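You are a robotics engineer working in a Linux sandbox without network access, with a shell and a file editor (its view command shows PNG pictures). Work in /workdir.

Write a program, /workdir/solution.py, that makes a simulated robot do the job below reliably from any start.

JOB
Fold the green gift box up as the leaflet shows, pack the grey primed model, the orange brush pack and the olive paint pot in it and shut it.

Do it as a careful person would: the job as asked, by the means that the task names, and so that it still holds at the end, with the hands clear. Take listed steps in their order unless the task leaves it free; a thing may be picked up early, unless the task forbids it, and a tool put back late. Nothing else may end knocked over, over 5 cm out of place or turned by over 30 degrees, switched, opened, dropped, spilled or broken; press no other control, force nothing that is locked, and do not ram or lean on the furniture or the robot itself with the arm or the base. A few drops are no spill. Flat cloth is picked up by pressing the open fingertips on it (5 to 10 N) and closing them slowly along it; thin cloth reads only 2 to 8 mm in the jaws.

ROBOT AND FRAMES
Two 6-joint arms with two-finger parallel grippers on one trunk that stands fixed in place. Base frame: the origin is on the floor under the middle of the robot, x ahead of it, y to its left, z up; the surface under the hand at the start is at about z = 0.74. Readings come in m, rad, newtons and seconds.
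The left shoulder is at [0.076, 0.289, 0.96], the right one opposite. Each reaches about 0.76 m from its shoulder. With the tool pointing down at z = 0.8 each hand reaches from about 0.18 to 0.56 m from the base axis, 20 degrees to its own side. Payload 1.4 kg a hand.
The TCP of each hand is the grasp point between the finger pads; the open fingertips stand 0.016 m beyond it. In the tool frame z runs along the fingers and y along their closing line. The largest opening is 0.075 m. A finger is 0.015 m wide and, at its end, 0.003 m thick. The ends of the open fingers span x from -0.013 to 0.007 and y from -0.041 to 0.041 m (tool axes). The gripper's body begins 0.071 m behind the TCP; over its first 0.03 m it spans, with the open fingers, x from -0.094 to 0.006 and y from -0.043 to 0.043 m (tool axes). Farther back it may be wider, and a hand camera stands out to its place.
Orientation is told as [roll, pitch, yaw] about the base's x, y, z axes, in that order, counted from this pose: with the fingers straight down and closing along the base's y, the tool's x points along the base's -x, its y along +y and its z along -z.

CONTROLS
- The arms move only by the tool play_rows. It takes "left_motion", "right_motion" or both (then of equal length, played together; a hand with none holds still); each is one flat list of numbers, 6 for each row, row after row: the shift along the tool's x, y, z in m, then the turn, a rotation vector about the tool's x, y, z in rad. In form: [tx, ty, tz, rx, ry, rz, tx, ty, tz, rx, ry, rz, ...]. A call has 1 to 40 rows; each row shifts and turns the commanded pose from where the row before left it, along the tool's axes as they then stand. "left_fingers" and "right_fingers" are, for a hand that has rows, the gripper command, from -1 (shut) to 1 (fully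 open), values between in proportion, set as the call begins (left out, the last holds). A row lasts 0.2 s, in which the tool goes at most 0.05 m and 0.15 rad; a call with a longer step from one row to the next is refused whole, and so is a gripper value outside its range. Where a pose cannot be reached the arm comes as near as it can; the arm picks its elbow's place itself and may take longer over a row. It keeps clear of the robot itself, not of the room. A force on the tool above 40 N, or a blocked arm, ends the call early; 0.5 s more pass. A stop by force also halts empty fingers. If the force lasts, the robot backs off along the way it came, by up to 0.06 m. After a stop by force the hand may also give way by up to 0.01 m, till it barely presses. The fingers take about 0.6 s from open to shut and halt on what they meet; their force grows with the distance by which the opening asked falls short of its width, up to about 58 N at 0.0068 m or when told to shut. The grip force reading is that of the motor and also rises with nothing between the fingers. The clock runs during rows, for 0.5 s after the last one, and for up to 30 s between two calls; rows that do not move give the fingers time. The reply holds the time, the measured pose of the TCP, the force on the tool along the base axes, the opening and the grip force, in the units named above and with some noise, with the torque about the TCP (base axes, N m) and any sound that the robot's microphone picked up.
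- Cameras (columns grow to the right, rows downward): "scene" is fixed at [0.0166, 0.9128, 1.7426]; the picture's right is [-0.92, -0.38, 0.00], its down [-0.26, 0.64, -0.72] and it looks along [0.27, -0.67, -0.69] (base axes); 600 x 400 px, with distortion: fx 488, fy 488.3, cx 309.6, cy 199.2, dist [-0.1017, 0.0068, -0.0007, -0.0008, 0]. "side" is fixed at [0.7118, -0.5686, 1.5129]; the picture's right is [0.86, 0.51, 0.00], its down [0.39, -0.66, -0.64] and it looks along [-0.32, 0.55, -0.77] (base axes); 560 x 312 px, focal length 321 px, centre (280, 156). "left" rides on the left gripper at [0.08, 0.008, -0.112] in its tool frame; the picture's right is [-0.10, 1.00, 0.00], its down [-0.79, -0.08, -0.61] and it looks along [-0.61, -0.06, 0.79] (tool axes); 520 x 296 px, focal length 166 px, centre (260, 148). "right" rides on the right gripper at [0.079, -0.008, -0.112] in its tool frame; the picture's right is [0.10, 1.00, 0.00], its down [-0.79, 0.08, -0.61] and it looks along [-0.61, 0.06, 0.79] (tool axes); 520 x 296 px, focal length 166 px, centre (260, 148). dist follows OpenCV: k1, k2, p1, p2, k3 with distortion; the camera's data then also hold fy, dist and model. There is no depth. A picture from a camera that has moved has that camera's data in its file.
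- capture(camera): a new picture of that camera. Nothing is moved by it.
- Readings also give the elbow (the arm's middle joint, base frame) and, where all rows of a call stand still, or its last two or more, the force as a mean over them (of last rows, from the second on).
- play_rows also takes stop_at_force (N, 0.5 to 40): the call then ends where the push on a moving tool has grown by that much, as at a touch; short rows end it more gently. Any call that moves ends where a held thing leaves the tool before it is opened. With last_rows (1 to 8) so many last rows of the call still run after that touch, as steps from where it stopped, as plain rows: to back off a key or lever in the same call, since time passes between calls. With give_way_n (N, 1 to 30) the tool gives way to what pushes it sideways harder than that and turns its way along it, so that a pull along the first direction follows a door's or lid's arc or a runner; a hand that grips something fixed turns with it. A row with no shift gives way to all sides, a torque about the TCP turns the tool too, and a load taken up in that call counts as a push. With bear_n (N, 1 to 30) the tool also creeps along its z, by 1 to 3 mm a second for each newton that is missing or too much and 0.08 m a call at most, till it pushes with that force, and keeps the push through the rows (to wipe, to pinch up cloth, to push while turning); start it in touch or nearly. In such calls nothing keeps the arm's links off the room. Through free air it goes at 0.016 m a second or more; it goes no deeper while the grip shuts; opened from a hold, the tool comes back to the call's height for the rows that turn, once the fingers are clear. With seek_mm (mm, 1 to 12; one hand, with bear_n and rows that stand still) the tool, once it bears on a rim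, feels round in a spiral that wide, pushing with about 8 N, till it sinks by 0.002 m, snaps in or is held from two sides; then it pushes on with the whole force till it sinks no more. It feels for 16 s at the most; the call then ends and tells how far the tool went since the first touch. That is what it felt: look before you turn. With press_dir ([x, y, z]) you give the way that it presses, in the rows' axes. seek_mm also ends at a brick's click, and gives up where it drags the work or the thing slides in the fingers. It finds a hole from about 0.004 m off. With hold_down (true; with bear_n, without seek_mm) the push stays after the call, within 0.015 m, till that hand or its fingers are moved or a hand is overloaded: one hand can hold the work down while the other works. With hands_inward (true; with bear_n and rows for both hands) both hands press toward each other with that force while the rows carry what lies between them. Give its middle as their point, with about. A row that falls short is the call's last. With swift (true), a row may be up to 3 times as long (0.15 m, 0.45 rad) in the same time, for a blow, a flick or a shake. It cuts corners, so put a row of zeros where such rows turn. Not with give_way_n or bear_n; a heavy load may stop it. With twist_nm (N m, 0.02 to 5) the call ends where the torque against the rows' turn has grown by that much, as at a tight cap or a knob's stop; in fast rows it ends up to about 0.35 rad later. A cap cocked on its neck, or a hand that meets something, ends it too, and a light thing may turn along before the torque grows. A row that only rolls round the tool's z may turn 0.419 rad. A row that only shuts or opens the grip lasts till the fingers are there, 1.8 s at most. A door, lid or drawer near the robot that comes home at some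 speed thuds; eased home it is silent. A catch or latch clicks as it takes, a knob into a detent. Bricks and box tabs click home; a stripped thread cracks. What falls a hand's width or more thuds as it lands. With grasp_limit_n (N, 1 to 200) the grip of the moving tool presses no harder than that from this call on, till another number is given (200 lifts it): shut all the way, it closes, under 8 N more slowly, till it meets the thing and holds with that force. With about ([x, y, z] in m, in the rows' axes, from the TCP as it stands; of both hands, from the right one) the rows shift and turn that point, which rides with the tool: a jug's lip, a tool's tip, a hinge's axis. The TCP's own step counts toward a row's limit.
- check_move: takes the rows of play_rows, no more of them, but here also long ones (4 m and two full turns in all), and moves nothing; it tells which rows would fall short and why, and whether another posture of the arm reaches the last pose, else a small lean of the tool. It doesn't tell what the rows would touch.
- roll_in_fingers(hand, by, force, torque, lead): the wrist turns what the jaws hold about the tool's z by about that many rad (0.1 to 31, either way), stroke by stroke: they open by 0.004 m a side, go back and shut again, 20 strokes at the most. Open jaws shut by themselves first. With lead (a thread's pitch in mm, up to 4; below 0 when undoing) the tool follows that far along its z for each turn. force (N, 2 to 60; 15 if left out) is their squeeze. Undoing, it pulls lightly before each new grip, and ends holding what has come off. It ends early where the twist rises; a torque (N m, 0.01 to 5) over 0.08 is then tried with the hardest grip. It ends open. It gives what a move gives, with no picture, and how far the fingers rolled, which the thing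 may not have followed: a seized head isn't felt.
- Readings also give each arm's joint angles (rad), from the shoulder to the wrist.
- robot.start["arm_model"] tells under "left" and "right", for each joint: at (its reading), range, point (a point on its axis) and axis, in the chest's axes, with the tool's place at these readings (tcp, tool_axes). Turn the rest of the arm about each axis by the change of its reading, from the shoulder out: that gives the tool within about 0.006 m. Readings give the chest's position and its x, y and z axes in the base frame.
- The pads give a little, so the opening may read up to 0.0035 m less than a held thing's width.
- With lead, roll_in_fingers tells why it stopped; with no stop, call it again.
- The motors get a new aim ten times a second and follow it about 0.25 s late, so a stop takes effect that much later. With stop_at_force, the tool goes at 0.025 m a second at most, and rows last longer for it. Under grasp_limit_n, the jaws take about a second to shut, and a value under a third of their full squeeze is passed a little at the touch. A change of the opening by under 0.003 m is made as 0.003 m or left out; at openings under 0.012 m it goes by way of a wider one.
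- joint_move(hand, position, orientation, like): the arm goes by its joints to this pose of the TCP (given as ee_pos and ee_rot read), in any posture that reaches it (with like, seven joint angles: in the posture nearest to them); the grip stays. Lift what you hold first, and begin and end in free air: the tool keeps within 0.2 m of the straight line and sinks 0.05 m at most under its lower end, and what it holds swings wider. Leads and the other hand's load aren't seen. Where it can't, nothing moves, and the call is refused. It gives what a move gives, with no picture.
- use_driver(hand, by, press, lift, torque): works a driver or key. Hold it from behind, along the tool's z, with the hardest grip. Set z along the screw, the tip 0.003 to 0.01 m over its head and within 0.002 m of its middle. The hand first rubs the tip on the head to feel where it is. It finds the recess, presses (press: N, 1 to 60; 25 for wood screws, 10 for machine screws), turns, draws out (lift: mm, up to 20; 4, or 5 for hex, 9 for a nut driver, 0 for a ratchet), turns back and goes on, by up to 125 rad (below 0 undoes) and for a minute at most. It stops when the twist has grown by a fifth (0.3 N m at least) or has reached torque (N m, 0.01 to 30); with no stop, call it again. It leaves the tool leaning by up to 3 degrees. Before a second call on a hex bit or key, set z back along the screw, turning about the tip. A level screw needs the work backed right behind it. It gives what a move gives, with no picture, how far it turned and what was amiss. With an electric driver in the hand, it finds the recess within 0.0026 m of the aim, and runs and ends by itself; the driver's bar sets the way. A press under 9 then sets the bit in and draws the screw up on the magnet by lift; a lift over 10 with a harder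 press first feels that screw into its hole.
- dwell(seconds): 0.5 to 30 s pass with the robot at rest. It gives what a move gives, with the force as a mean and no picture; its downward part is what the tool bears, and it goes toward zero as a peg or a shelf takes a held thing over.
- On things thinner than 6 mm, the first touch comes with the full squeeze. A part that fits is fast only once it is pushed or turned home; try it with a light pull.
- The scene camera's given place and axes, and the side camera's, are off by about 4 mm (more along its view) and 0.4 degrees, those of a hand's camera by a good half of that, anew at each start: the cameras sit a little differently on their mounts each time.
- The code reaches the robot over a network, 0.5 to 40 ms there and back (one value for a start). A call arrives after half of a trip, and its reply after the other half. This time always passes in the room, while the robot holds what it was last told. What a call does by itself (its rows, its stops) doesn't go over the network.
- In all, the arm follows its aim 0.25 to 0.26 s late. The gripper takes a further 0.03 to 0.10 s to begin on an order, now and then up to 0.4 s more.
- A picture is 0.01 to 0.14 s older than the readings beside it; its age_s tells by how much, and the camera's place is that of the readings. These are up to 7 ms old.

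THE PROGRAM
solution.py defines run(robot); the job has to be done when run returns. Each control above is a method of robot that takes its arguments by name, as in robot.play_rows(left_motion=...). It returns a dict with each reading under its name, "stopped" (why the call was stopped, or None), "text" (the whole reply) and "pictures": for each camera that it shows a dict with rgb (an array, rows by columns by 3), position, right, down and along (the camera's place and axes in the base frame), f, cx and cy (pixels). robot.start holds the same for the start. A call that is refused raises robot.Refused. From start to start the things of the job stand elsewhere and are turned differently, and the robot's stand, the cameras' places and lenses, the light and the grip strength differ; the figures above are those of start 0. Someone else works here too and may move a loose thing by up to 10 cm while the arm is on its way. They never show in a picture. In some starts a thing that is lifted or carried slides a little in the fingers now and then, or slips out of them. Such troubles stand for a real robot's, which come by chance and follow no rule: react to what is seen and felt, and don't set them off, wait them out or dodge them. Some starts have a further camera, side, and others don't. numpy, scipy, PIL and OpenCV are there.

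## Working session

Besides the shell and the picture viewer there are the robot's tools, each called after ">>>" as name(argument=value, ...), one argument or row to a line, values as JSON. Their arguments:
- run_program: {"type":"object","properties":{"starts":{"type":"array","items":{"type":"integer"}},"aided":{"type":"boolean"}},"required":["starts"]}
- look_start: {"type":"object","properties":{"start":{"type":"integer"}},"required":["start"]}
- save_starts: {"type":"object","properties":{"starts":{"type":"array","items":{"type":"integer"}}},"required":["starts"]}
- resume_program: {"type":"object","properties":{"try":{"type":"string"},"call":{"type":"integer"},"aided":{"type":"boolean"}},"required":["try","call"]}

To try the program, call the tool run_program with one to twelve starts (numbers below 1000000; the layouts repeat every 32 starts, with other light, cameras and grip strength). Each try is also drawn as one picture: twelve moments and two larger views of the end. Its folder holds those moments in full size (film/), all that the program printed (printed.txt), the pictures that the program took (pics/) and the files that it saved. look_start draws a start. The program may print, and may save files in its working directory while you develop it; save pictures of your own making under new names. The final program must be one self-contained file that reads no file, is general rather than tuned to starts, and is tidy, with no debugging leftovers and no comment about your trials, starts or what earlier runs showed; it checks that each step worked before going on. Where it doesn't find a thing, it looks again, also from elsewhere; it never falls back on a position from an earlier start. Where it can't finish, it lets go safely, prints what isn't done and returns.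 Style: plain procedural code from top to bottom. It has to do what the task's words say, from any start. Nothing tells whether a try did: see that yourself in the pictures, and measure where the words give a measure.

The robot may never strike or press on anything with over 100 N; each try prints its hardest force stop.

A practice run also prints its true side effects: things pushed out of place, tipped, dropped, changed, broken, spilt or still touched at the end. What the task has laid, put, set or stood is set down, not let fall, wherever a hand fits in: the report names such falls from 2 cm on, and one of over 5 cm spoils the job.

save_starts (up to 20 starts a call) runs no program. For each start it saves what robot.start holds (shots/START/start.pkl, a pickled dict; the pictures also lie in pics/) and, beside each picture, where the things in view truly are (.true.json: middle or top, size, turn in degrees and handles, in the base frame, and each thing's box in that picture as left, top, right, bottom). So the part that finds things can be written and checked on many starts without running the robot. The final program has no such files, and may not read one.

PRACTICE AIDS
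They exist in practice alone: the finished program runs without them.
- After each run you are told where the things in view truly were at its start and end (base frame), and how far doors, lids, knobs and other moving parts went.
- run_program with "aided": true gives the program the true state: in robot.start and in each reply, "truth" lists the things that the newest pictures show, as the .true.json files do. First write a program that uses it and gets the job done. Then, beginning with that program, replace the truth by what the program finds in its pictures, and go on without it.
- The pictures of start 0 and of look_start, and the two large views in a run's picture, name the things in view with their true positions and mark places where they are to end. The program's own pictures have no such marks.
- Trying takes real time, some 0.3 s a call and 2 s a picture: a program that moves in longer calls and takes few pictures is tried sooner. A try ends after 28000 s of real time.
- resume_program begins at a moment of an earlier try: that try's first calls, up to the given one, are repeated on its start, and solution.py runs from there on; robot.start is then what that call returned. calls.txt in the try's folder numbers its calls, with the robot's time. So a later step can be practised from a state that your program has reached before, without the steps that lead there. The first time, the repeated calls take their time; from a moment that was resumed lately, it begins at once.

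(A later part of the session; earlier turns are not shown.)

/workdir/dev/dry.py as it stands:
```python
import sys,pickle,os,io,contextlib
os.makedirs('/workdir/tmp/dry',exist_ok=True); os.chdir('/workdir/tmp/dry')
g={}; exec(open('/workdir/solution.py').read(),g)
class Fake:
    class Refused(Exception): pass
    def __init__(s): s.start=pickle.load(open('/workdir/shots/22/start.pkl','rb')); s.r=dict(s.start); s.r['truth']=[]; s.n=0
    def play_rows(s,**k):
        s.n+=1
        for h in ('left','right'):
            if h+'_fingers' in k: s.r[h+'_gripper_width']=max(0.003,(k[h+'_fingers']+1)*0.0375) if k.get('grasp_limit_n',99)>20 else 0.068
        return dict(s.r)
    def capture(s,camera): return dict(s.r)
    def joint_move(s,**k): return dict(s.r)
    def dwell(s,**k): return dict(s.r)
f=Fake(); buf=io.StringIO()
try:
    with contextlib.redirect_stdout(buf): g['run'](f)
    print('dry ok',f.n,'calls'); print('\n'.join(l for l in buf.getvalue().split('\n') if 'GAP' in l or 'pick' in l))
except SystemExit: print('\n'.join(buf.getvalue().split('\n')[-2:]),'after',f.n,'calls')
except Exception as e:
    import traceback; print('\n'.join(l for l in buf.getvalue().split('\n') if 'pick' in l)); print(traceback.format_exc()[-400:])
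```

View /workdir/tmp/m.png

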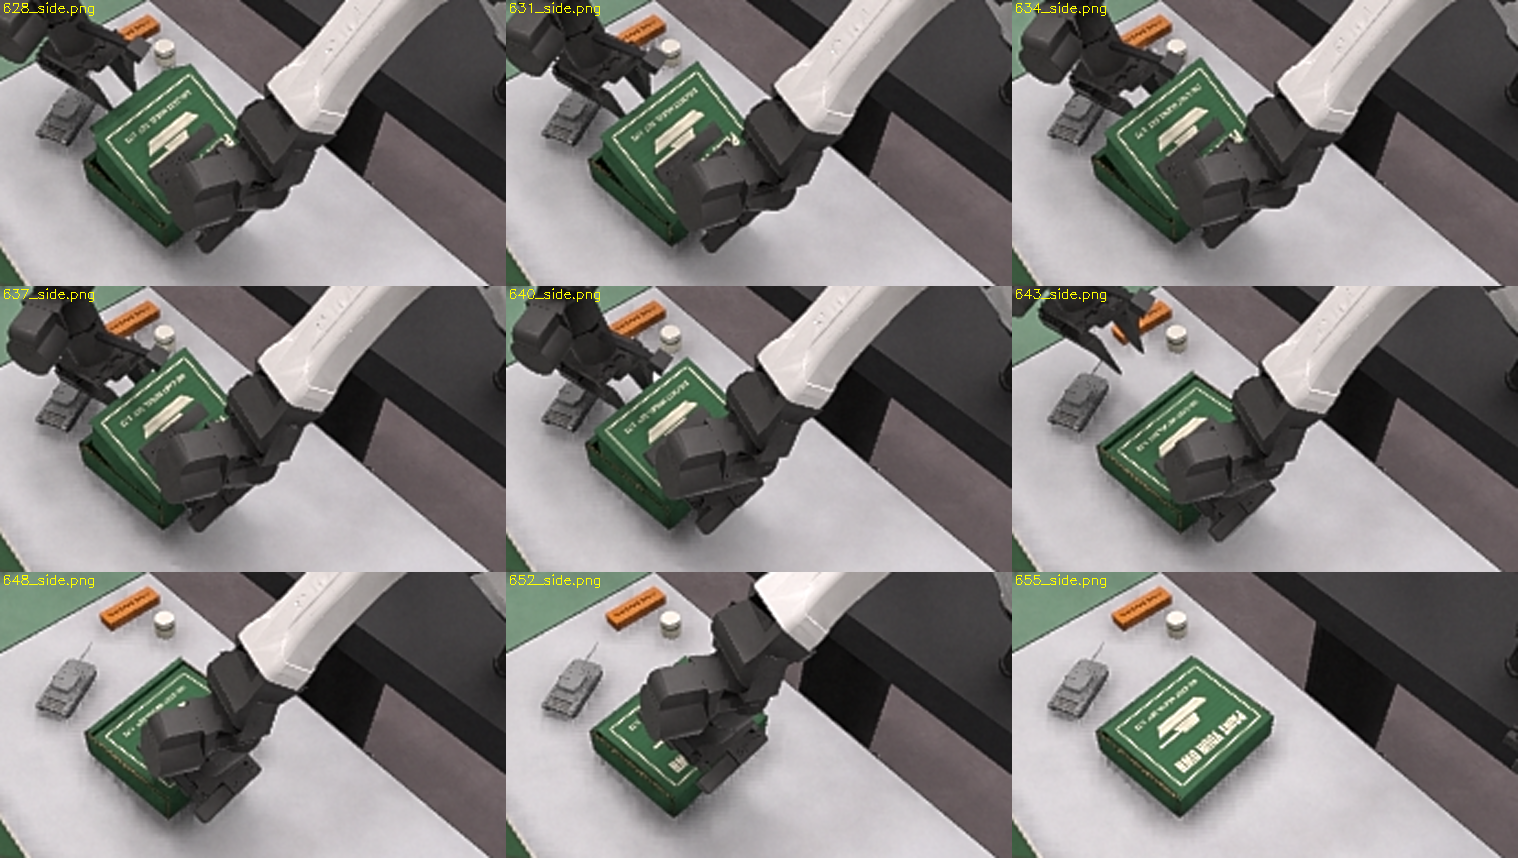

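```bash
cd /workdir; cat dev/vis.py dev/cal.py dev/base.py; cat dev/e4.py dev/e5.py | head -50
```

```text
TOP=0.0028
HALF=np.array([(0,-178),(33,-178),(34,-181),(66,-181),(67,-178),(85,-178),(88,-132),(88,-126),(91,-126),(91,-74),(94,-74),(94,-132),(127,-132),(138,-112),(138,-74),(139.5,-74),(139.5,74),(138,74),(138,111),(127,131),(94,131),(94,76),(90,76),(90,126),(87,126),(87,133),(97,137),(108,148),(118,163),(126,177),(126,247),(87,261),(87,269),(82,269),(70,309),(0,309)])*1e-3
def outline_samples(step=0.005):
    P=[];N=[];I=[]
    for i,(a,b) in enumerate(zip(HALF[:-1],HALF[1:])):
        L=np.linalg.norm(b-a)
        if L<0.008 or (0.089<a[0]<0.095 and abs(a[0]-b[0])<1e-4): continue
        d=(b-a)/L
        for s in np.linspace(0.003,L-0.003,max(1,int(L/step))):
            for m in (1,-1): P.append((a+d*s)*[m,1]); N.append([m*d[1],-d[0]]); I.append(i)
    return np.array(P),np.array(N),np.array(I)
def cam_pose(c): 
    R=np.array([c['right'],c['down'],c['along']],float).T; U,_,V=np.linalg.svd(R)
    return np.array(c['position'],float),U@V
def project(c,Pc):
    z=np.maximum(Pc[...,2],1e-3); x=Pc[...,0]/z; y=Pc[...,1]/z
    if 'dist' in c:
        k1,k2,p1,p2,k3=c['dist']; r=np.minimum(x*x+y*y,1.5); g=1+k1*r+k2*r*r+k3*r**3
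        x,y=x*g+2*p1*x*y+p2*(r+2*x*x), y*g+p1*(r+2*y*y)+2*p2*x*y
    return np.stack([c['f']*x+c['cx']-0.5,c.get('fy',c['f'])*y+c['cy']-0.5],-1)
def sample(im,uv): return cv2.remap(im,uv[...,0].astype(np.float32),uv[...,1].astype(np.float32),cv2.INTER_LINEAR,borderMode=cv2.BORDER_CONSTANT,borderValue=0)
def layers(c):
    im=c['rgb'].astype(np.float32); sm=cv2.GaussianBlur(im,(0,0),0.8)
    green=(sm[...,1]-np.maximum(sm[...,0],sm[...,2]))/(sm[...,1]+15)
    return green,np.ascontiguousarray(0.5*(im[...,0]+im[...,2]))
def find_edges(c,lay,A,Bq,reach):
    green,lum=lay; a=project(c,A); t=project(c,Bq[0])-a; t/=np.linalg.norm(t,axis=1,keepdims=True)+1e-9
    n=np.c_[t[:,1],-t[:,0]]; n*=np.sign(np.sum(n*(project(c,Bq[1])-a),1))[:,None]
    s=np.arange(-reach-4,reach+4.1,0.5); uv=a[:,None]+n[:,None]*s[None,:,None]
    G=sample(green,uv); Lm=sample(lum,uv); k=np.arange(8,len(s)-8)
    grad=(Lm[:,k+2]-Lm[:,k-2])/(Lm[:,k+5]+20)
    ok=(np.maximum(G[:,k-5],G[:,k-8])>0.13)&(G[:,k+6]<0.09)&(Lm[:,k+5]>1.35*Lm[:,k-5])
    sc=grad*ok*(1-0.3*np.abs(s[k])/reach); j=sc.argmax(1); r=np.arange(len(a)); good=(sc[r,j]>0.15)&(A[:,2]>0.03)
    j=k[j]; lo=np.min([Lm[r,j-d] for d in (2,3,4,5)],0); hi=Lm[r,j+5]
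    w=np.clip((np.stack([Lm[r,j+d] for d in range(-3,4)],1)-lo[:,None])/(hi-lo+1e-6)[:,None],0,1)
    off=s[j]+0.5*(3.5-w.sum(1))
    return a+n*off[:,None],n,good
def fit_flat(c,p,R,reaches=(30,20,12,7,4,3,2,2)):
    """p,R: camera in the box frame"""
    P,N,I=outline_samples(); lay=layers(c)
    for reach in reaches:
        z=np.where(np.sum((p[:2]-P)*N,1)>0,0.0,TOP); X=np.c_[P,z]
        f=lambda X,p=p,R=R:(X-p)@R
        q,n,good=find_edges(c,lay,f(X),(f(X+np.c_[-N[:,1],N[:,0],0*z]*1e-3),f(X+np.c_[N,0*z]*1e-3)),reach)
        if good.sum()<12: return None
        for it in range(4):
            res=lambda d:np.sum((project(c,(X[good]-p-d[:3])@(Rot.from_rotvec(d[3:]).as_matrix()@R))-q[good])*n[good],1)
            r=res(np.zeros(6)); J=np.stack([(res(np.eye(6)[i]*1e-5)-r)/1e-5 for i in range(6)],1)
            w=1/(1+(r/max(0.4,reach/4))**2)**2; H=J.T@(J*w[:,None])+np.diag([1e3]*3+[30]*3)*reach
            d=-np.linalg.solve(H,J.T@(w*r)); p=p+d[:3]; R=Rot.from_rotvec(d[3:]).as_matrix()@R
    return dict(p=p,R=R,n=int((np.abs(r)<1).sum()),rms=float(np.sqrt(np.sum(w*r*r)/w.sum())),H=H,r=r,I=I[good],q=q[good],X=X[good],nn=n[good])
from scipy.optimize import least_squares
TABLE=0.74
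FLEX=np.array([0,0.0008,0.0012,0.010,0.008,0])
def grav(h,t):
    p,R,P,A=chain(h,t)
    C=np.array([(P[1]+P[2])/2,(P[2]+P[3])/2,(P[3]+P[4])/2,P[4]+R[:,2]*0.02,P[4]+R[:,2]*0.085]); m=np.array([1.47,0.98,0.47,0.4,0.5])*9.81
    g=np.zeros(6)
    for j in range(1,6):
        d=m[j-1:]@(C[j-1:]-P[j]); g[j]=d[0]*A[j][1]-d[1]*A[j][0]
    return g
def to_true(B,h,p,R):
    t=ik(h,p,R)[0]; return fk(h,t+B.off[h]+FLEX*grav(h,t))
def to_read(B,h,p,R):
    t=ik(h,p,R)[0]-B.off[h]; return fk(h,t-FLEX*grav(h,t))
def true_now(B,h): return to_true(B,h,*read_pose(B.last,h))
def truth(r):
    d={t['name'].replace('green gift box','').strip() or 'box':t for t in r.get('truth',[])}; return d
def solve_cal(B,obs,box):
    def res(x):
        o=[]; Rb=rz(x[2]); pb=np.array([x[0],x[1],TABLE])
        for a in obs:
            k=3 if a['h']=='left' else 15
            p,R=fk(a['h'],a['t']+x[k:k+6]); pc=p+R@(a['m'][0]+x[k+6:k+9]); Rc=R@Rot.from_rotvec(x[k+9:k+12]).as_matrix()@a['m'][1]
            o.append(a['W']@np.r_[Rb.T@(pc-pb)-a['p'],Rot.from_matrix(Rb.T@Rc@a['R'].T).as_rotvec()])
        pr=np.array([0.035]*6+[0.002]*3+[0.004]*3)
        return np.r_[np.ravel(o),x[3:15]/pr,x[15:]/pr]
    r=least_squares(res,np.r_[box,np.zeros(24)],loss='soft_l1',x_scale=0.01); x=r.x
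    B.off={'left':x[3:9],'right':x[15:21]}; B.mount={'left':x[9:15],'right':x[21:27]}; B.box=x[:3]
    print('cal',x[:3],np.degrees(x[2]).round(1),'L',np.degrees(x[3:9]).round(1),(x[9:12]*1e3).round(1),'R',np.degrees(x[15:21]).round(1),(x[21:24]*1e3).round(1),'cost',round(r.cost,1))
def observe_flat(B,h,box):
    c=cap(B,h,'cal')['pictures'][h]; p,R=read_pose(B.last,h); pc,Rc=cam_pose(c); Rb=rz(box[2]); pb=np.array([box[0],box[1],TABLE])
    f=fit_flat(c,Rb.T@(pc-pb),Rb.T@Rc)
    if f is None or f['n']<50: return None
    t=ik(h,p,R)[0]; C=np.linalg.inv(f['H'])*0.5**2+np.diag([0.0008**2]*3+[0.003**2]*3)
    return dict(h=h,t=t+FLEX*grav(h,t),m=(R.T@(pc-p),R.T@Rc),p=f['p'],R=f['R'],W=np.linalg.cholesky(np.linalg.inv(C)).T)
def quick_cal(B):
    b=truth(B.robot.start)['box']; box=np.r_[b['centre'][:2],np.radians(b['yaw'])]; obs=[]; B.verbose=False
    for h,o in (('left','right'),('right','left')):
        s=SIDE[h]; go(B,**{o:([0.25,-0.36*s,0.96],rpy(0,0,0))})
        for d,a in (((-.04,.06,.15),(-.3,-.2,0)),((0,0,.08),(-.5,-.3,-1.2)),((.05,.02,.1),(-.4,-.5,0.3)),((-.08,0.02,.08),(-.2,0,0.6)),((-.03,0.08,.07),(-.6,0,-0.6))):
            if go(B,**{h:(np.array([box[0]+d[0],box[1]+d[1]*s-0.03*(s<0),TABLE+d[2]]),rpy(a[0]*s,a[1],a[2]*s))},still=2) is None: continue
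            a=observe_flat(B,h,box)
            if a: obs.append(a)
        go(B,**{h:([0.28,0.28*s,0.92],rpy(0,0,0))})
    solve_cal(B,obs,box); B.verbose=True
def dump(B,name='state.pkl'): pickle.dump({k:v for k,v in B.__dict__.items() if k not in('robot','log','last')},open(name,'wb'))
def load(robot,path):
    B=start(robot); B.__dict__.update(pickle.load(open(path,'rb'))); return B
def bx(B,p): return rz(B.box[2])@np.array(p,float)+[B.box[0],B.box[1],TABLE]
def unbx(B,p): return rz(B.box[2]).T@(np.array(p,float)-[B.box[0],B.box[1],TABLE])
def tool(z,x):
    z=np.array(z,float); z/=np.linalg.norm(z); x=np.array(x,float); x-=z*(x@z); x/=np.linalg.norm(x); return np.c_[x,np.cross(z,x),z]
def at(B,h,p,R,tip=(0,0,0.016)):
    """pose (read frame) that puts the tool point tip at box point p; R in the box frame"""
    Rw=rz(B.box[2])@R; return to_read(B,h,bx(B,p)-Rw@np.array(tip),Rw)
def tip_now(B,h,tip=(0,0,0.016)):
    p,R=true_now(B,h); return unbx(B,p+R@np.array(tip))
SHORT={'left side':'LS','right side':'RS','left front ear':'LF','right front ear':'RF','left back ear':'LB','right back ear':'RB','front wall':'FW','wall top':'WT','inner wall':'IW','back wall':'BW','lid':'LID','left lid wing':'LW','right lid wing':'RW','lid flap':'FL'}
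def tr(B,*cams):
    d={}
    for c in cams or ('side',): d.update(truth(cap(B,c,'tr')))
    s=' '.join(f"{v}={d[k]['now']:.0f}" for k,v in SHORT.items() if k in d and abs(d[k]['now'])>0.5)
    if 'box' in d:
        c=np.r_[unbx(B,d['box']['centre'])*1e3,d['box']['yaw'],d['box'].get('tilt')].round()
        if np.abs(c-getattr(B,'shown',0)).max()>1.5: s+=f" box={c}"; B.shown=c
    return s
def mv(B,h,p,R,tip=(0,0,0.016),f=None,look=None,tag='',**kw):
    if f is not None: kw[h+'_fingers']=f
    B.verbose=False; r=go(B,**{h:at(B,h,p,R,tip)},**kw)
    if r is None: return
    ex={k:v for k,v in r.items() if 'reach' in k or 'sound' in k or 'hear' in k}
    print(f"{tag} {h[0]} cmd={(np.array(p)*1e3).round(1)} tip={(tip_now(B,h,tip)*1e3).round(1)} F={(rz(B.box[2]).T@r[h+'_contact_force']).round(0)} w={r[h+'_gripper_width']*1e3:.0f}",r['stopped'] or '',ex or '',tr(B,*look) if look else '')
    return r
def path(B,h,W,tip=(0,0,0.016),v=0.004,w=0.1,still=0,look=None,tag='',f=None,**kw):
    """W: list of (p,R) in the box frame, played in as few calls as may be"""
    rows=[]; cur=B.cmd[h]
    for p,R in W:
        nxt=at(B,h,p,R,tip)
        if ik(h,*nxt)[1]<0.01: print('UNREACHABLE',tag,p,ik(h,*nxt)[0]); break
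        n=max(1,int(np.ceil(np.linalg.norm(nxt[0]-cur[0])/v)),int(np.ceil(Rot.from_matrix(cur[1].T@nxt[1]).magnitude()/w)))
        rows+=rows_to(*cur,*nxt,n); cur=nxt
    rows+=[0.0]*6*still; B.cmd[h]=cur
    if f is not None: kw[h+'_fingers']=f
    for i in range(0,len(rows),240): r=B.robot.play_rows(**{h+'_motion':rows[i:i+240]},**kw); B.last=r
    ex={k:v for k,v in r.items() if 'reach' in k or 'sound' in k or 'hear' in k}
    print(f"{tag} {h[0]} cmd={(np.array(p)*1e3).round()} tip={(tip_now(B,h,tip)*1e3).round(1)} F={(rz(B.box[2]).T@r[h+'_contact_force']).round(0)} w={r[h+'_gripper_width']*1e3:.0f}",r['stopped'] or '',ex or '',tr(B,*look) if look else '')
    return r
def relocate(B,h):
    """flat blank seen from hand h where it stands"""
    c=cap(B,h,'loc')['pictures'][h]; p,R=read_pose(B.last,h); pc,Rc=cam_pose(c); mp,mR=R.T@(pc-p),R.T@Rc
    p,R=true_now(B,h); pc=p+R@(mp+B.mount[h][:3]); Rc=R@Rot.from_rotvec(B.mount[h][3:]).as_matrix()@mR
    f=fit_flat(c,unbx(B,pc),rz(B.box[2]).T@Rc); M=Rc@f['R'].T; yaw=np.arctan2(M[1,0]-M[0,1],M[0,0]+M[1,1]); o=pc-rz(yaw)@f['p']
    print('relocate',f['n'],(unbx(B,o)*1e3).round(1),np.degrees(yaw-B.box[2]).round(1)); B.box=np.r_[o[:2],yaw]
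def joints(B,h):
    r=B.last; p,R=read_pose(r,h); t=ik(h,p,R)[0]; tc=ik(h,*B.cmd[h])[0]
    _,_,P,A=chain(h,t); F=np.array(r[h+'_contact_force']); T=np.array(r[h+'_wrist_torque'])
    return t,tc-t,np.array([A[j]@(np.cross(p-P[j],F)+T) for j in range(6)])
KP=np.array([80,80,80,10,10,10.]); FRIC=np.array([0.6,0.8,0.8,0.08,0.08,0.08])
def jac(h,t,pt):
    _,_,P,A=chain(h,t); return np.cross(A,pt-P),A
def cmd_for(B,h,p,R,tip,F=(0,0,0),T=(0,0,0)):
    """tool point tip at box point p, pushing on the world with F, T (box frame)"""
    Rb=rz(B.box[2]); Rw=Rb@R; pw=bx(B,p); t,m=ik(h,pw-Rw@np.array(tip),Rw)
    Jv,Jw=jac(h,t,pw); tau=Jv@(Rb@np.array(F,float))+Jw@(Rb@np.array(T,float))
    t=t-B.off[h]-FLEX*(grav(h,t)-tau)+tau/KP
    return t,min(m,np.min(t-LO),np.min(HI-t))
def state(B,h,tip):
    t=ik(h,*read_pose(B.last,h))[0]; tau=KP*(ik(h,*B.cmd[h])[0]-t); p,R=fk(h,t+B.off[h]+FLEX*(grav(h,t)-tau)); pt=p+R@np.array(tip)
    Jv,_=jac(h,t+B.off[h],pt); F=np.linalg.lstsq(Jv/FRIC[:,None],tau/FRIC,rcond=None)[0]; Rb=rz(B.box[2])
    return unbx(B,pt),Rb.T@R,Rb.T@F
def play(B,look=None,tag='',v=0.01,w=0.1,still=0,**kw):
    """left=/right=: lists of (p,R,tip[,F[,T]]), of equal length"""
    H=[h for h in SIDE if h in kw]; W={h:kw.pop(h) for h in H}; rows={h:[] for h in H}; cur=dict(B.cmd)
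    for i in range(len(W[H[0]])):
        nxt={}; n=1
        for h in H:
            t,m=cmd_for(B,h,*W[h][i])
            if m<0.005: print('UNREACHABLE',tag,h,W[h][i][0],t); raise SystemExit
            nxt[h]=fk(h,t); n=max(n,int(np.ceil(np.linalg.norm(nxt[h][0]-cur[h][0])/v)),int(np.ceil(Rot.from_matrix(cur[h][1].T@nxt[h][1]).magnitude()/w)))
        for h in H: rows[h]+=rows_to(*cur[h],*nxt[h],n); cur[h]=nxt[h]
    for h in H: rows[h]+=[0.0]*6*still
    B.cmd=cur
    for i in range(0,len(rows[H[0]]),240):
        r=B.robot.play_rows(**{h+'_motion':rows[h][i:i+240] for h in H},**kw); B.last=r
        if r['stopped'] or any('reach' in k for k in r):
            print('STOP',r['stopped'],{k:v for k,v in r.items() if 'reach' in k})
            if getattr(B,'strict',True): raise SystemExit
    ex={k:str(v)[:90] for k,v in r.items() if 'reach' in k or 'sound' in k or 'hear' in k}; s=tag
    for h in H:
        p,R,F=state(B,h,W[h][-1][2]); e=np.degrees(Rot.from_matrix(R@W[h][-1][1].T).as_rotvec())
        s+=f" {h[0]} {(np.array(W[h][-1][0])*1e3).round().astype(int)} d={((p-W[h][-1][0])*1e3).round(1)} r={e.round().astype(int)} F={F.round(1)} w={r[h+'_gripper_width']*1e3:.1f} g={r[h+'_grasp_force']:.0f} o={np.linalg.norm(read_pose(r,h)[0]-B.cmd[h][0])*1e3:.0f}"
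    print(s.replace('  ',' ').replace('[ ','['),r['stopped'] or '',ex or '',tr(B,*look) if look else '')
    return r
def fing(w): return float(np.clip(w/0.0375-1,-1,1))
HAND=np.array([(2,0,12,8,1),(4,6,-14,9,1),(6,20,-58,9,1),(-35,12,-25,12,1),(-78,22,-56,11,1),(-19,40,-88,10,2),(-80,31,-85,14,2),(-44,0,-115,28,0),(-43,0,-156,33,0),(8,0,-133,10,0),(42,0,-124,10,0),(90,0,-123,15,0)])
def balls(h,t,w=0.075):
    p,R,P,_=chain(h,t); R3=rz(t[0])@ry(t[1]+t[2]); R4=R3@ry(t[3]); R5=R4@rz(t[4]); C=[];r=[]
    for x,y,z,q,k in HAND:
        for s in ((1,-1) if k else (1,)): C.append(p+R@[x*1e-3,s*(y*1e-3+(k==1)*w/2),z*1e-3]); r.append(q*1e-3)
    for o,M,v,q in ((P[4],R5,(0,0,-.005),.03),(P[4],R5,(0,0,.068),.036),(P[3],R4,(.015,0,.005),.05),(P[2],R3,(.22,0,.06),.044),(P[2],R3,(.16,0,.057),.038),(P[2],R3,(.1,0,.05),.04),(P[2],R3,(.04,0,.05),.06)):
        C.append(o+M@v); r.append(q)
    return np.array(C),np.array(r)
def gap(a,b): return (np.linalg.norm(a[0][:,None]-b[0][None],axis=-1)-a[1][:,None]-b[1][None]).min()
def body_gap(h,a):
    d=np.maximum([-.3,-.433,.797]-a[0],a[0]-[.163,.433,.87]); e=np.linalg.norm(np.maximum(d,0),axis=-1)+np.minimum(d.max(-1),0)
    return min((e-a[1]).min(),(np.linalg.norm(a[0][:-3]-[.07,.3*SIDE[h],.93],axis=1)-a[1][:-3]-0.07).min())
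TIP=(-0.002,0,0.016)
def best_hold(B,h,spots,others,F=(0,0,-24),w=0.075):
    """others: waypoints of the working hand"""
    o='left' if h=='right' else 'right'; O=[]
    for q in others:
        O+=[balls(o,cmd_for(B,o,*q)[0],w),balls(o,cmd_for(B,o,*q[:3])[0],w)]
    O=(np.vstack([a[0] for a in O]),np.concatenate([a[1] for a in O])); best=(-9,)
    for p in spots:
        for lean in (0,0.15,0.3,0.45,0.6):
            for az in np.arange(0,6.2,np.pi/4) if lean else (0,):
                for c in np.arange(0,6.2,np.pi/4):
                    R=tool((np.sin(lean)*np.cos(az),np.sin(lean)*np.sin(az),-np.cos(lean)),(np.cos(c),np.sin(c),0))
                    t1,m1=cmd_for(B,h,p,R,TIP,F); t0,m0=cmd_for(B,h,p,R,TIP); m2=cmd_for(B,h,np.array(p)+[0,0,0.07],R,TIP)[1]
                    if min(m0,m1,m2)<0.08: continue
                    off=np.linalg.norm(fk(h,t1)[0]-fk(h,t0)[0]); g=min(min(gap(b,O),body_gap(h,b)) for b in (balls(h,t1,0),balls(h,t0,0)))
                    s=min(g,0.03)-0.3*max(0,off-0.06)-0.01*lean-(off>0.11)
                    if s>best[0]: best=(s,p,R,g,off,lean)
    print('hold',best[1],best[2][:,2].round(2),best[2][:,0].round(2),np.round(best[3:],3)); return best[1:3]
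EZ=np.array([0,0,1.])
def rad(a): return np.radians(a)
class Hinge:
    """o: point on the hinge, u: outward, c: where the hand's camera points"""
    def __init__(s,o,u,c):
        s.o=np.array(o,float); s.u=np.array(u,float); s.c=np.array(c,float); s.k=np.sign(s.R(0)[:,1]@s.u)
    def R(s,psi): return tool(np.sin(rad(psi))*s.u-np.cos(rad(psi))*EZ,s.c)
    def P(s,a,z): return s.o*[1,1,0]+a*s.u+z*EZ
    def arc(s,th,r): return s.P(r*np.cos(rad(th)),0.003+r*np.sin(rad(th)))
    def V(s,a,z): return a*s.u+z*EZ
    def inner(s,w): return (-0.002,-s.k*(w/2+0.001),0.016)
    def outer(s,w,d=0): return (-0.002,s.k*w/2,0.016-d)
def pinch(B,h,G,look,edge=0.05,N=24,top=19):
    xi=edge-0.0705; z=0.0045
    P=lambda psi,w,n=N:(G.P(xi,z),G.R(psi),G.inner(w),(0,0,-n)); fg=h+'_fingers'
    play(B,**{h:[(G.P(xi,0.05),G.R(-2.5),G.inner(0.075))],fg:1},v=0.04,still=1)
    play(B,**{h:[P(-2.5,0.075,0),P(-2.5,0.075)]},v=0.02)
    play(B,**{h:[P(-2.5,0.07)],fg:-1},grasp_limit_n=12,still=4)
    w=B.last[h+'_gripper_width']
    play(B,**{h:[P(a,w) for a,w in zip(np.linspace(-2.5,top,7)[1:],np.linspace(w,w-0.004,7)[1:])]},v=0.02,look=look,tag='tilt')
    play(B,**{h:[P(top,0.075,15),P(top,0.075,0),(G.P(xi,0.04),G.R(0),G.inner(0.075))],fg:1},v=0.02,look=look)
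import time, pickle, os
import numpy as np
import cv2
from scipy.spatial.transform import Rotation as Rot
np.set_printoptions(precision=4, suppress=True, linewidth=200)
R0 = np.diag([-1.0, 1.0, -1.0])
SIDE={'left':1.0,'right':-1.0}
def rx(a): c,s=np.cos(a),np.sin(a); return np.array([[1,0,0],[0,c,-s],[0,s,c]])
def ry(a): c,s=np.cos(a),np.sin(a); return np.array([[c,0,s],[0,1,0],[-s,0,c]])
def rz(a): c,s=np.cos(a),np.sin(a); return np.array([[c,-s,0],[s,c,0],[0,0,1]])
RT=np.array([[0,0,1.],[0,1,0],[-1,0,0]])
LO=np.array([-2.5,-1.536,0.035-np.pi/2,-1.536,-1.536,-2.059]); HI=np.array([2.5,2.059,3.054-np.pi/2,1.536,1.536,2.059])
def canon(h,q):
    s=SIDE[h]; return np.array([-s*q[0],q[1],q[3]-np.pi/2,q[4],s*(q[5]-np.pi/2),-s*q[6]])
def chain(h,t):
    p1=np.array([0.06,0.3*SIDE[h],0.96]); R1=rz(t[0]); p2=p1+R1@[0.02,0,0]; R2=R1@ry(t[1]); p3=p2+R2@[0,0,0.264]
    R3=R2@ry(t[2]); p4=p3+R3@[0.245,0,0.06]; R4=R3@ry(t[3]); p5=p4+R4@[0.074,0,0]; R6=R4@rz(t[4])@rx(t[5])
    p=p5+R6@[0.1663,0,-0.044]
    return p,R6@RT,np.array([p1,p2,p3,p4,p5,p5]),np.array([[0,0,1],R1[:,1],R1[:,1],R1[:,1],R4[:,2],R6[:,0]])
def fk(h,t): return chain(h,t)[:2]
def ik(h,p,R):
    R6=R@RT.T; w=np.asarray(p)-R6@[0.1663,0,-0.044]-[0.06,0.3*SIDE[h],0.96]
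    t1=np.arctan2(w[1],w[0]); M=rz(-t1)@R6
    t5=np.arcsin(np.clip(M[1,0],-1,1)); a=np.arctan2(-M[2,0],M[0,0]); N=(ry(a)@rz(t5)).T@M; t6=np.arctan2(N[2,1],N[1,1])
    x=np.hypot(w[0],w[1])-0.02-0.074*np.cos(a); z=w[2]+0.074*np.sin(a); d=np.hypot(x,z); L=np.hypot(0.245,0.06)
    c=(d*d-0.264**2-L*L)/(2*0.264*L); e=np.arccos(np.clip(c,-1,1))
    t2=np.arctan2(x,z)-np.arctan2(L*np.sin(e),0.264+L*np.cos(e)); t3=e-np.arctan2(0.245,0.06)
    t=np.array([t1,t2,t3,a-t2-t3,t5,t6])
    return t,min(np.min(t-LO),np.min(HI-t),(0.264+L-d)*10)
def rpy(r,p,y): return rz(y)@ry(p)@rx(r)@R0
def read_pose(r,h): return np.array(r[h+'_ee_pos']), rpy(*r[h+'_ee_rot'])
class Bot: pass
def start(robot):
    B=Bot(); B.robot=robot; B.last=robot.start; B.cmd={h:read_pose(robot.start,h) for h in ('left','right')}; B.log=[]; B.verbose=True
    return B
def rows_to(p0,Ra,p1,Rb,n):
    rows=[]; rv=Rot.from_matrix(Ra.T@Rb).as_rotvec()/n; R=Ra; dR=Rot.from_rotvec(rv).as_matrix()
    for i in range(n):
        rows+=list(R.T@(p1-p0)/n)+list(rv); R=R@dR
    return [float(v) for v in rows]
def go(B,left=None,right=None,v=0.04,w=0.13,still=0,tag='',**kw):
    T={h:t for h,t in (('left',left),('right',right)) if t is not None}
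    n=1
    for h,(p,R) in T.items():
        if ik(h,p,R)[1]<0.02: print('UNREACHABLE',tag,h,p,ik(h,p,R)); return None
        n=max(n,int(np.ceil(np.linalg.norm(np.array(p)-B.cmd[h][0])/v)),int(np.ceil(Rot.from_matrix(B.cmd[h][1].T@R).magnitude()/w)))
    for h,(p,R) in T.items():
        kw[h+'_motion']=rows_to(*B.cmd[h],np.array(p,float),R,n)+[0.0]*6*still
        B.cmd[h]=(np.array(p,float),R)
    t=time.time(); r=B.robot.play_rows(**kw); B.last=r
    s=f'[{tag}] t={r["time"]} stop={r["stopped"]}'
    for h in T:
        p,R=read_pose(r,h)
        s+=f' {h} dp={((p-B.cmd[h][0])*1000).round(1)} dr={np.degrees(Rot.from_matrix(R@B.cmd[h][1].T).as_rotvec()).round(1)} F={r[h+"_contact_force"]} w={r[h+"_gripper_width"]}'
    if B.verbose: print(s)
    B.log.append((tag,r,dict(B.cmd)))
    return r
def cap(B,c,tag=''):
    r=B.robot.capture(camera=c); B.log.append((tag,r,dict(B.cmd))); return r
def save(B): pickle.dump(B.log,open('log.pkl','wb'))
def run(robot):
    B=load(robot,'/workdir/runs/005_start22/state.pkl')
    Rr=tool((0.15,0.3,-1),(-1,-0.6,0))
    mv(B,'right',(0,0,0.04),Rr,f=-1)
    mv(B,'right',(0,0,-0.03),Rr,v=0.01)
    for deg in (0,20,35):
        print('lean',deg)
        a=np.radians(deg); Rl=tool((0.0,-np.sin(a),-np.cos(a)),(-1,0,0)); T=(-0.002,0.0375,0.016)
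        mv(B,'left',(0,0.32,0.04),Rl,T)
        mv(B,'left',(0,0.318,-0.004),Rl,T,still=1,v=0.01)
        mv(B,'left',(0,0.29,-0.004),Rl,T,v=0.004)
        for y,z in ((0.29,0.002),(0.29,0.008),(0.288,0.014),(0.285,0.02),(0.265,0.025)): mv(B,'left',(0,y,z),Rl,T,v=0.002,look=('left','scene'))
        mv(B,'left',(0,0.32,0.03),Rl,T,v=0.01,look=('left','scene'))
        s=tr(B,'left','scene')
        if 'FL' in s or 'LID' in s: break
    for i in range(2): robot.dwell(seconds=5); print(tr(B,'left','scene'))
    dump(B)
def run(robot):
    B=load(robot,'/workdir/runs/005_start22/state.pkl')
    Rd=tool((0,0,-1),(-1,0,0))
    mv(B,'left',(0,0.03,0.04),Rd); mv(B,'left',(0,0.03,-0.012),Rd,v=0.01)
    path(B,'left',[((0.035,0.0,-0.012),Rd)],v=0.005); path(B,'left',[((0.03,0.0,0.003),Rd),((0.0,0.03,0.09),Rd)],v=0.02,still=2,look=('side',))
    relocate(B,'left'); mv(B,'left',(-0.12,0.08,0.09),Rd); dump(B,'s1.pkl')
    Rr=tool((0.0,0.4,-1),(-1,-0.3,0))
    mv(B,'right',(0.055,-0.03,0.04),Rr,f=-1)
    mv(B,'right',(0.055,-0.03,-0.035),Rr,v=0.01)
    a=np.radians(15); Rl=tool((np.sin(a),0,-np.cos(a)),(0,1,0)); T=(-0.002,0.0375*np.sign(-Rl[0,1]),0.016)
    L=('left','right')
    mv(B,'left',(-0.147,0.04,0.08),Rl,T)
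    mv(B,'left',(-0.147,0.04,-0.004),Rl,T,still=1,v=0.01)
    mv(B,'left',(-0.122,0.04,-0.003),Rl,T,v=0.004)
    def arc(deg,r): d=np.radians(deg); return (-0.0914-r*np.cos(d),0.04,r*np.sin(d))
    for p in ((-0.122,0.04,0.006),(-0.122,0.04,0.014),(-0.12,0.04,0.022),(-0.112,0.04,0.03),(-0.1,0.04,0.035),(-0.092,0.04,0.035)): path(B,'left',[(p,Rl)],T,v=0.002,look=L)
    path(B,'left',[((-0.145,0.04,0.02),Rl)],T,v=0.01,look=L)
    robot.dwell(seconds=5); print(tr(B,*L))
    for d in (110,130,150):
        path(B,'left',[(arc(30,0.05),Rl),(arc(60,0.04),Rl),(arc(90,0.035),Rl),(arc(d,0.035),Rl)],T,v=0.006,look=L)
        path(B,'left',[(arc(90,0.035),Rl),((-0.145,0.04,0.02),Rl)],T,v=0.01,look=L)
        robot.dwell(seconds=5); print(tr(B,*L))
    robot.dwell(seconds=30); print(tr(B,*L))
    dump(B)
```

```bash
cd /workdir; ls; wc -l dev/*.py | tail -80; cat dev/mk.sh
```

```text
dev
pics
runs
shots
solution.py
start0
tmp
   254 dev/arm.py
    60 dev/base.py
   185 dev/cal.py
    46 dev/dbg.py
    21 dev/dry.py
    17 dev/e1.py
    21 dev/e10.py
    30 dev/e11.py
    26 dev/e12.py
    14 dev/e13.py
    10 dev/e14.py
    31 dev/e15.py
    17 dev/e16.py
    24 dev/e17.py
    25 dev/e18.py
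    17 dev/e19.py
    23 dev/e2.py
     8 dev/e20.py
    12 dev/e21.py
    22 dev/e22.py
    19 dev/e23.py
    13 dev/e24.py
    31 dev/e25.py
    12 dev/e26.py
    21 dev/e27.py
    16 dev/e28.py
    12 dev/e29.py
     2 dev/e3.py
     3 dev/e30.py
    15 dev/e31.py
    13 dev/e32.py
    19 dev/e33.py
    15 dev/e34.py
     5 dev/e35.py
    15 dev/e36.py
    18 dev/e37.py
     7 dev/e38.py
    17 dev/e4.py
    24 dev/e5.py
    23 dev/e6.py
    12 dev/e7.py
    13 dev/e8.py
    26 dev/e9.py
     2 dev/kin.py
   130 dev/lid.py
    53 dev/model.py
    15 dev/mont.py
   180 dev/ops.py
   119 dev/push.py
   106 dev/steps.py
    13 dev/t.py
    51 dev/vis.py
  1883 total
cd /workdir; cat dev/arm.py dev/model.py dev/ops.py dev/dbg.py dev/push.py dev/steps.py dev/lid.py dev/$1.py > solution.py; python3 dev/dry.py
```

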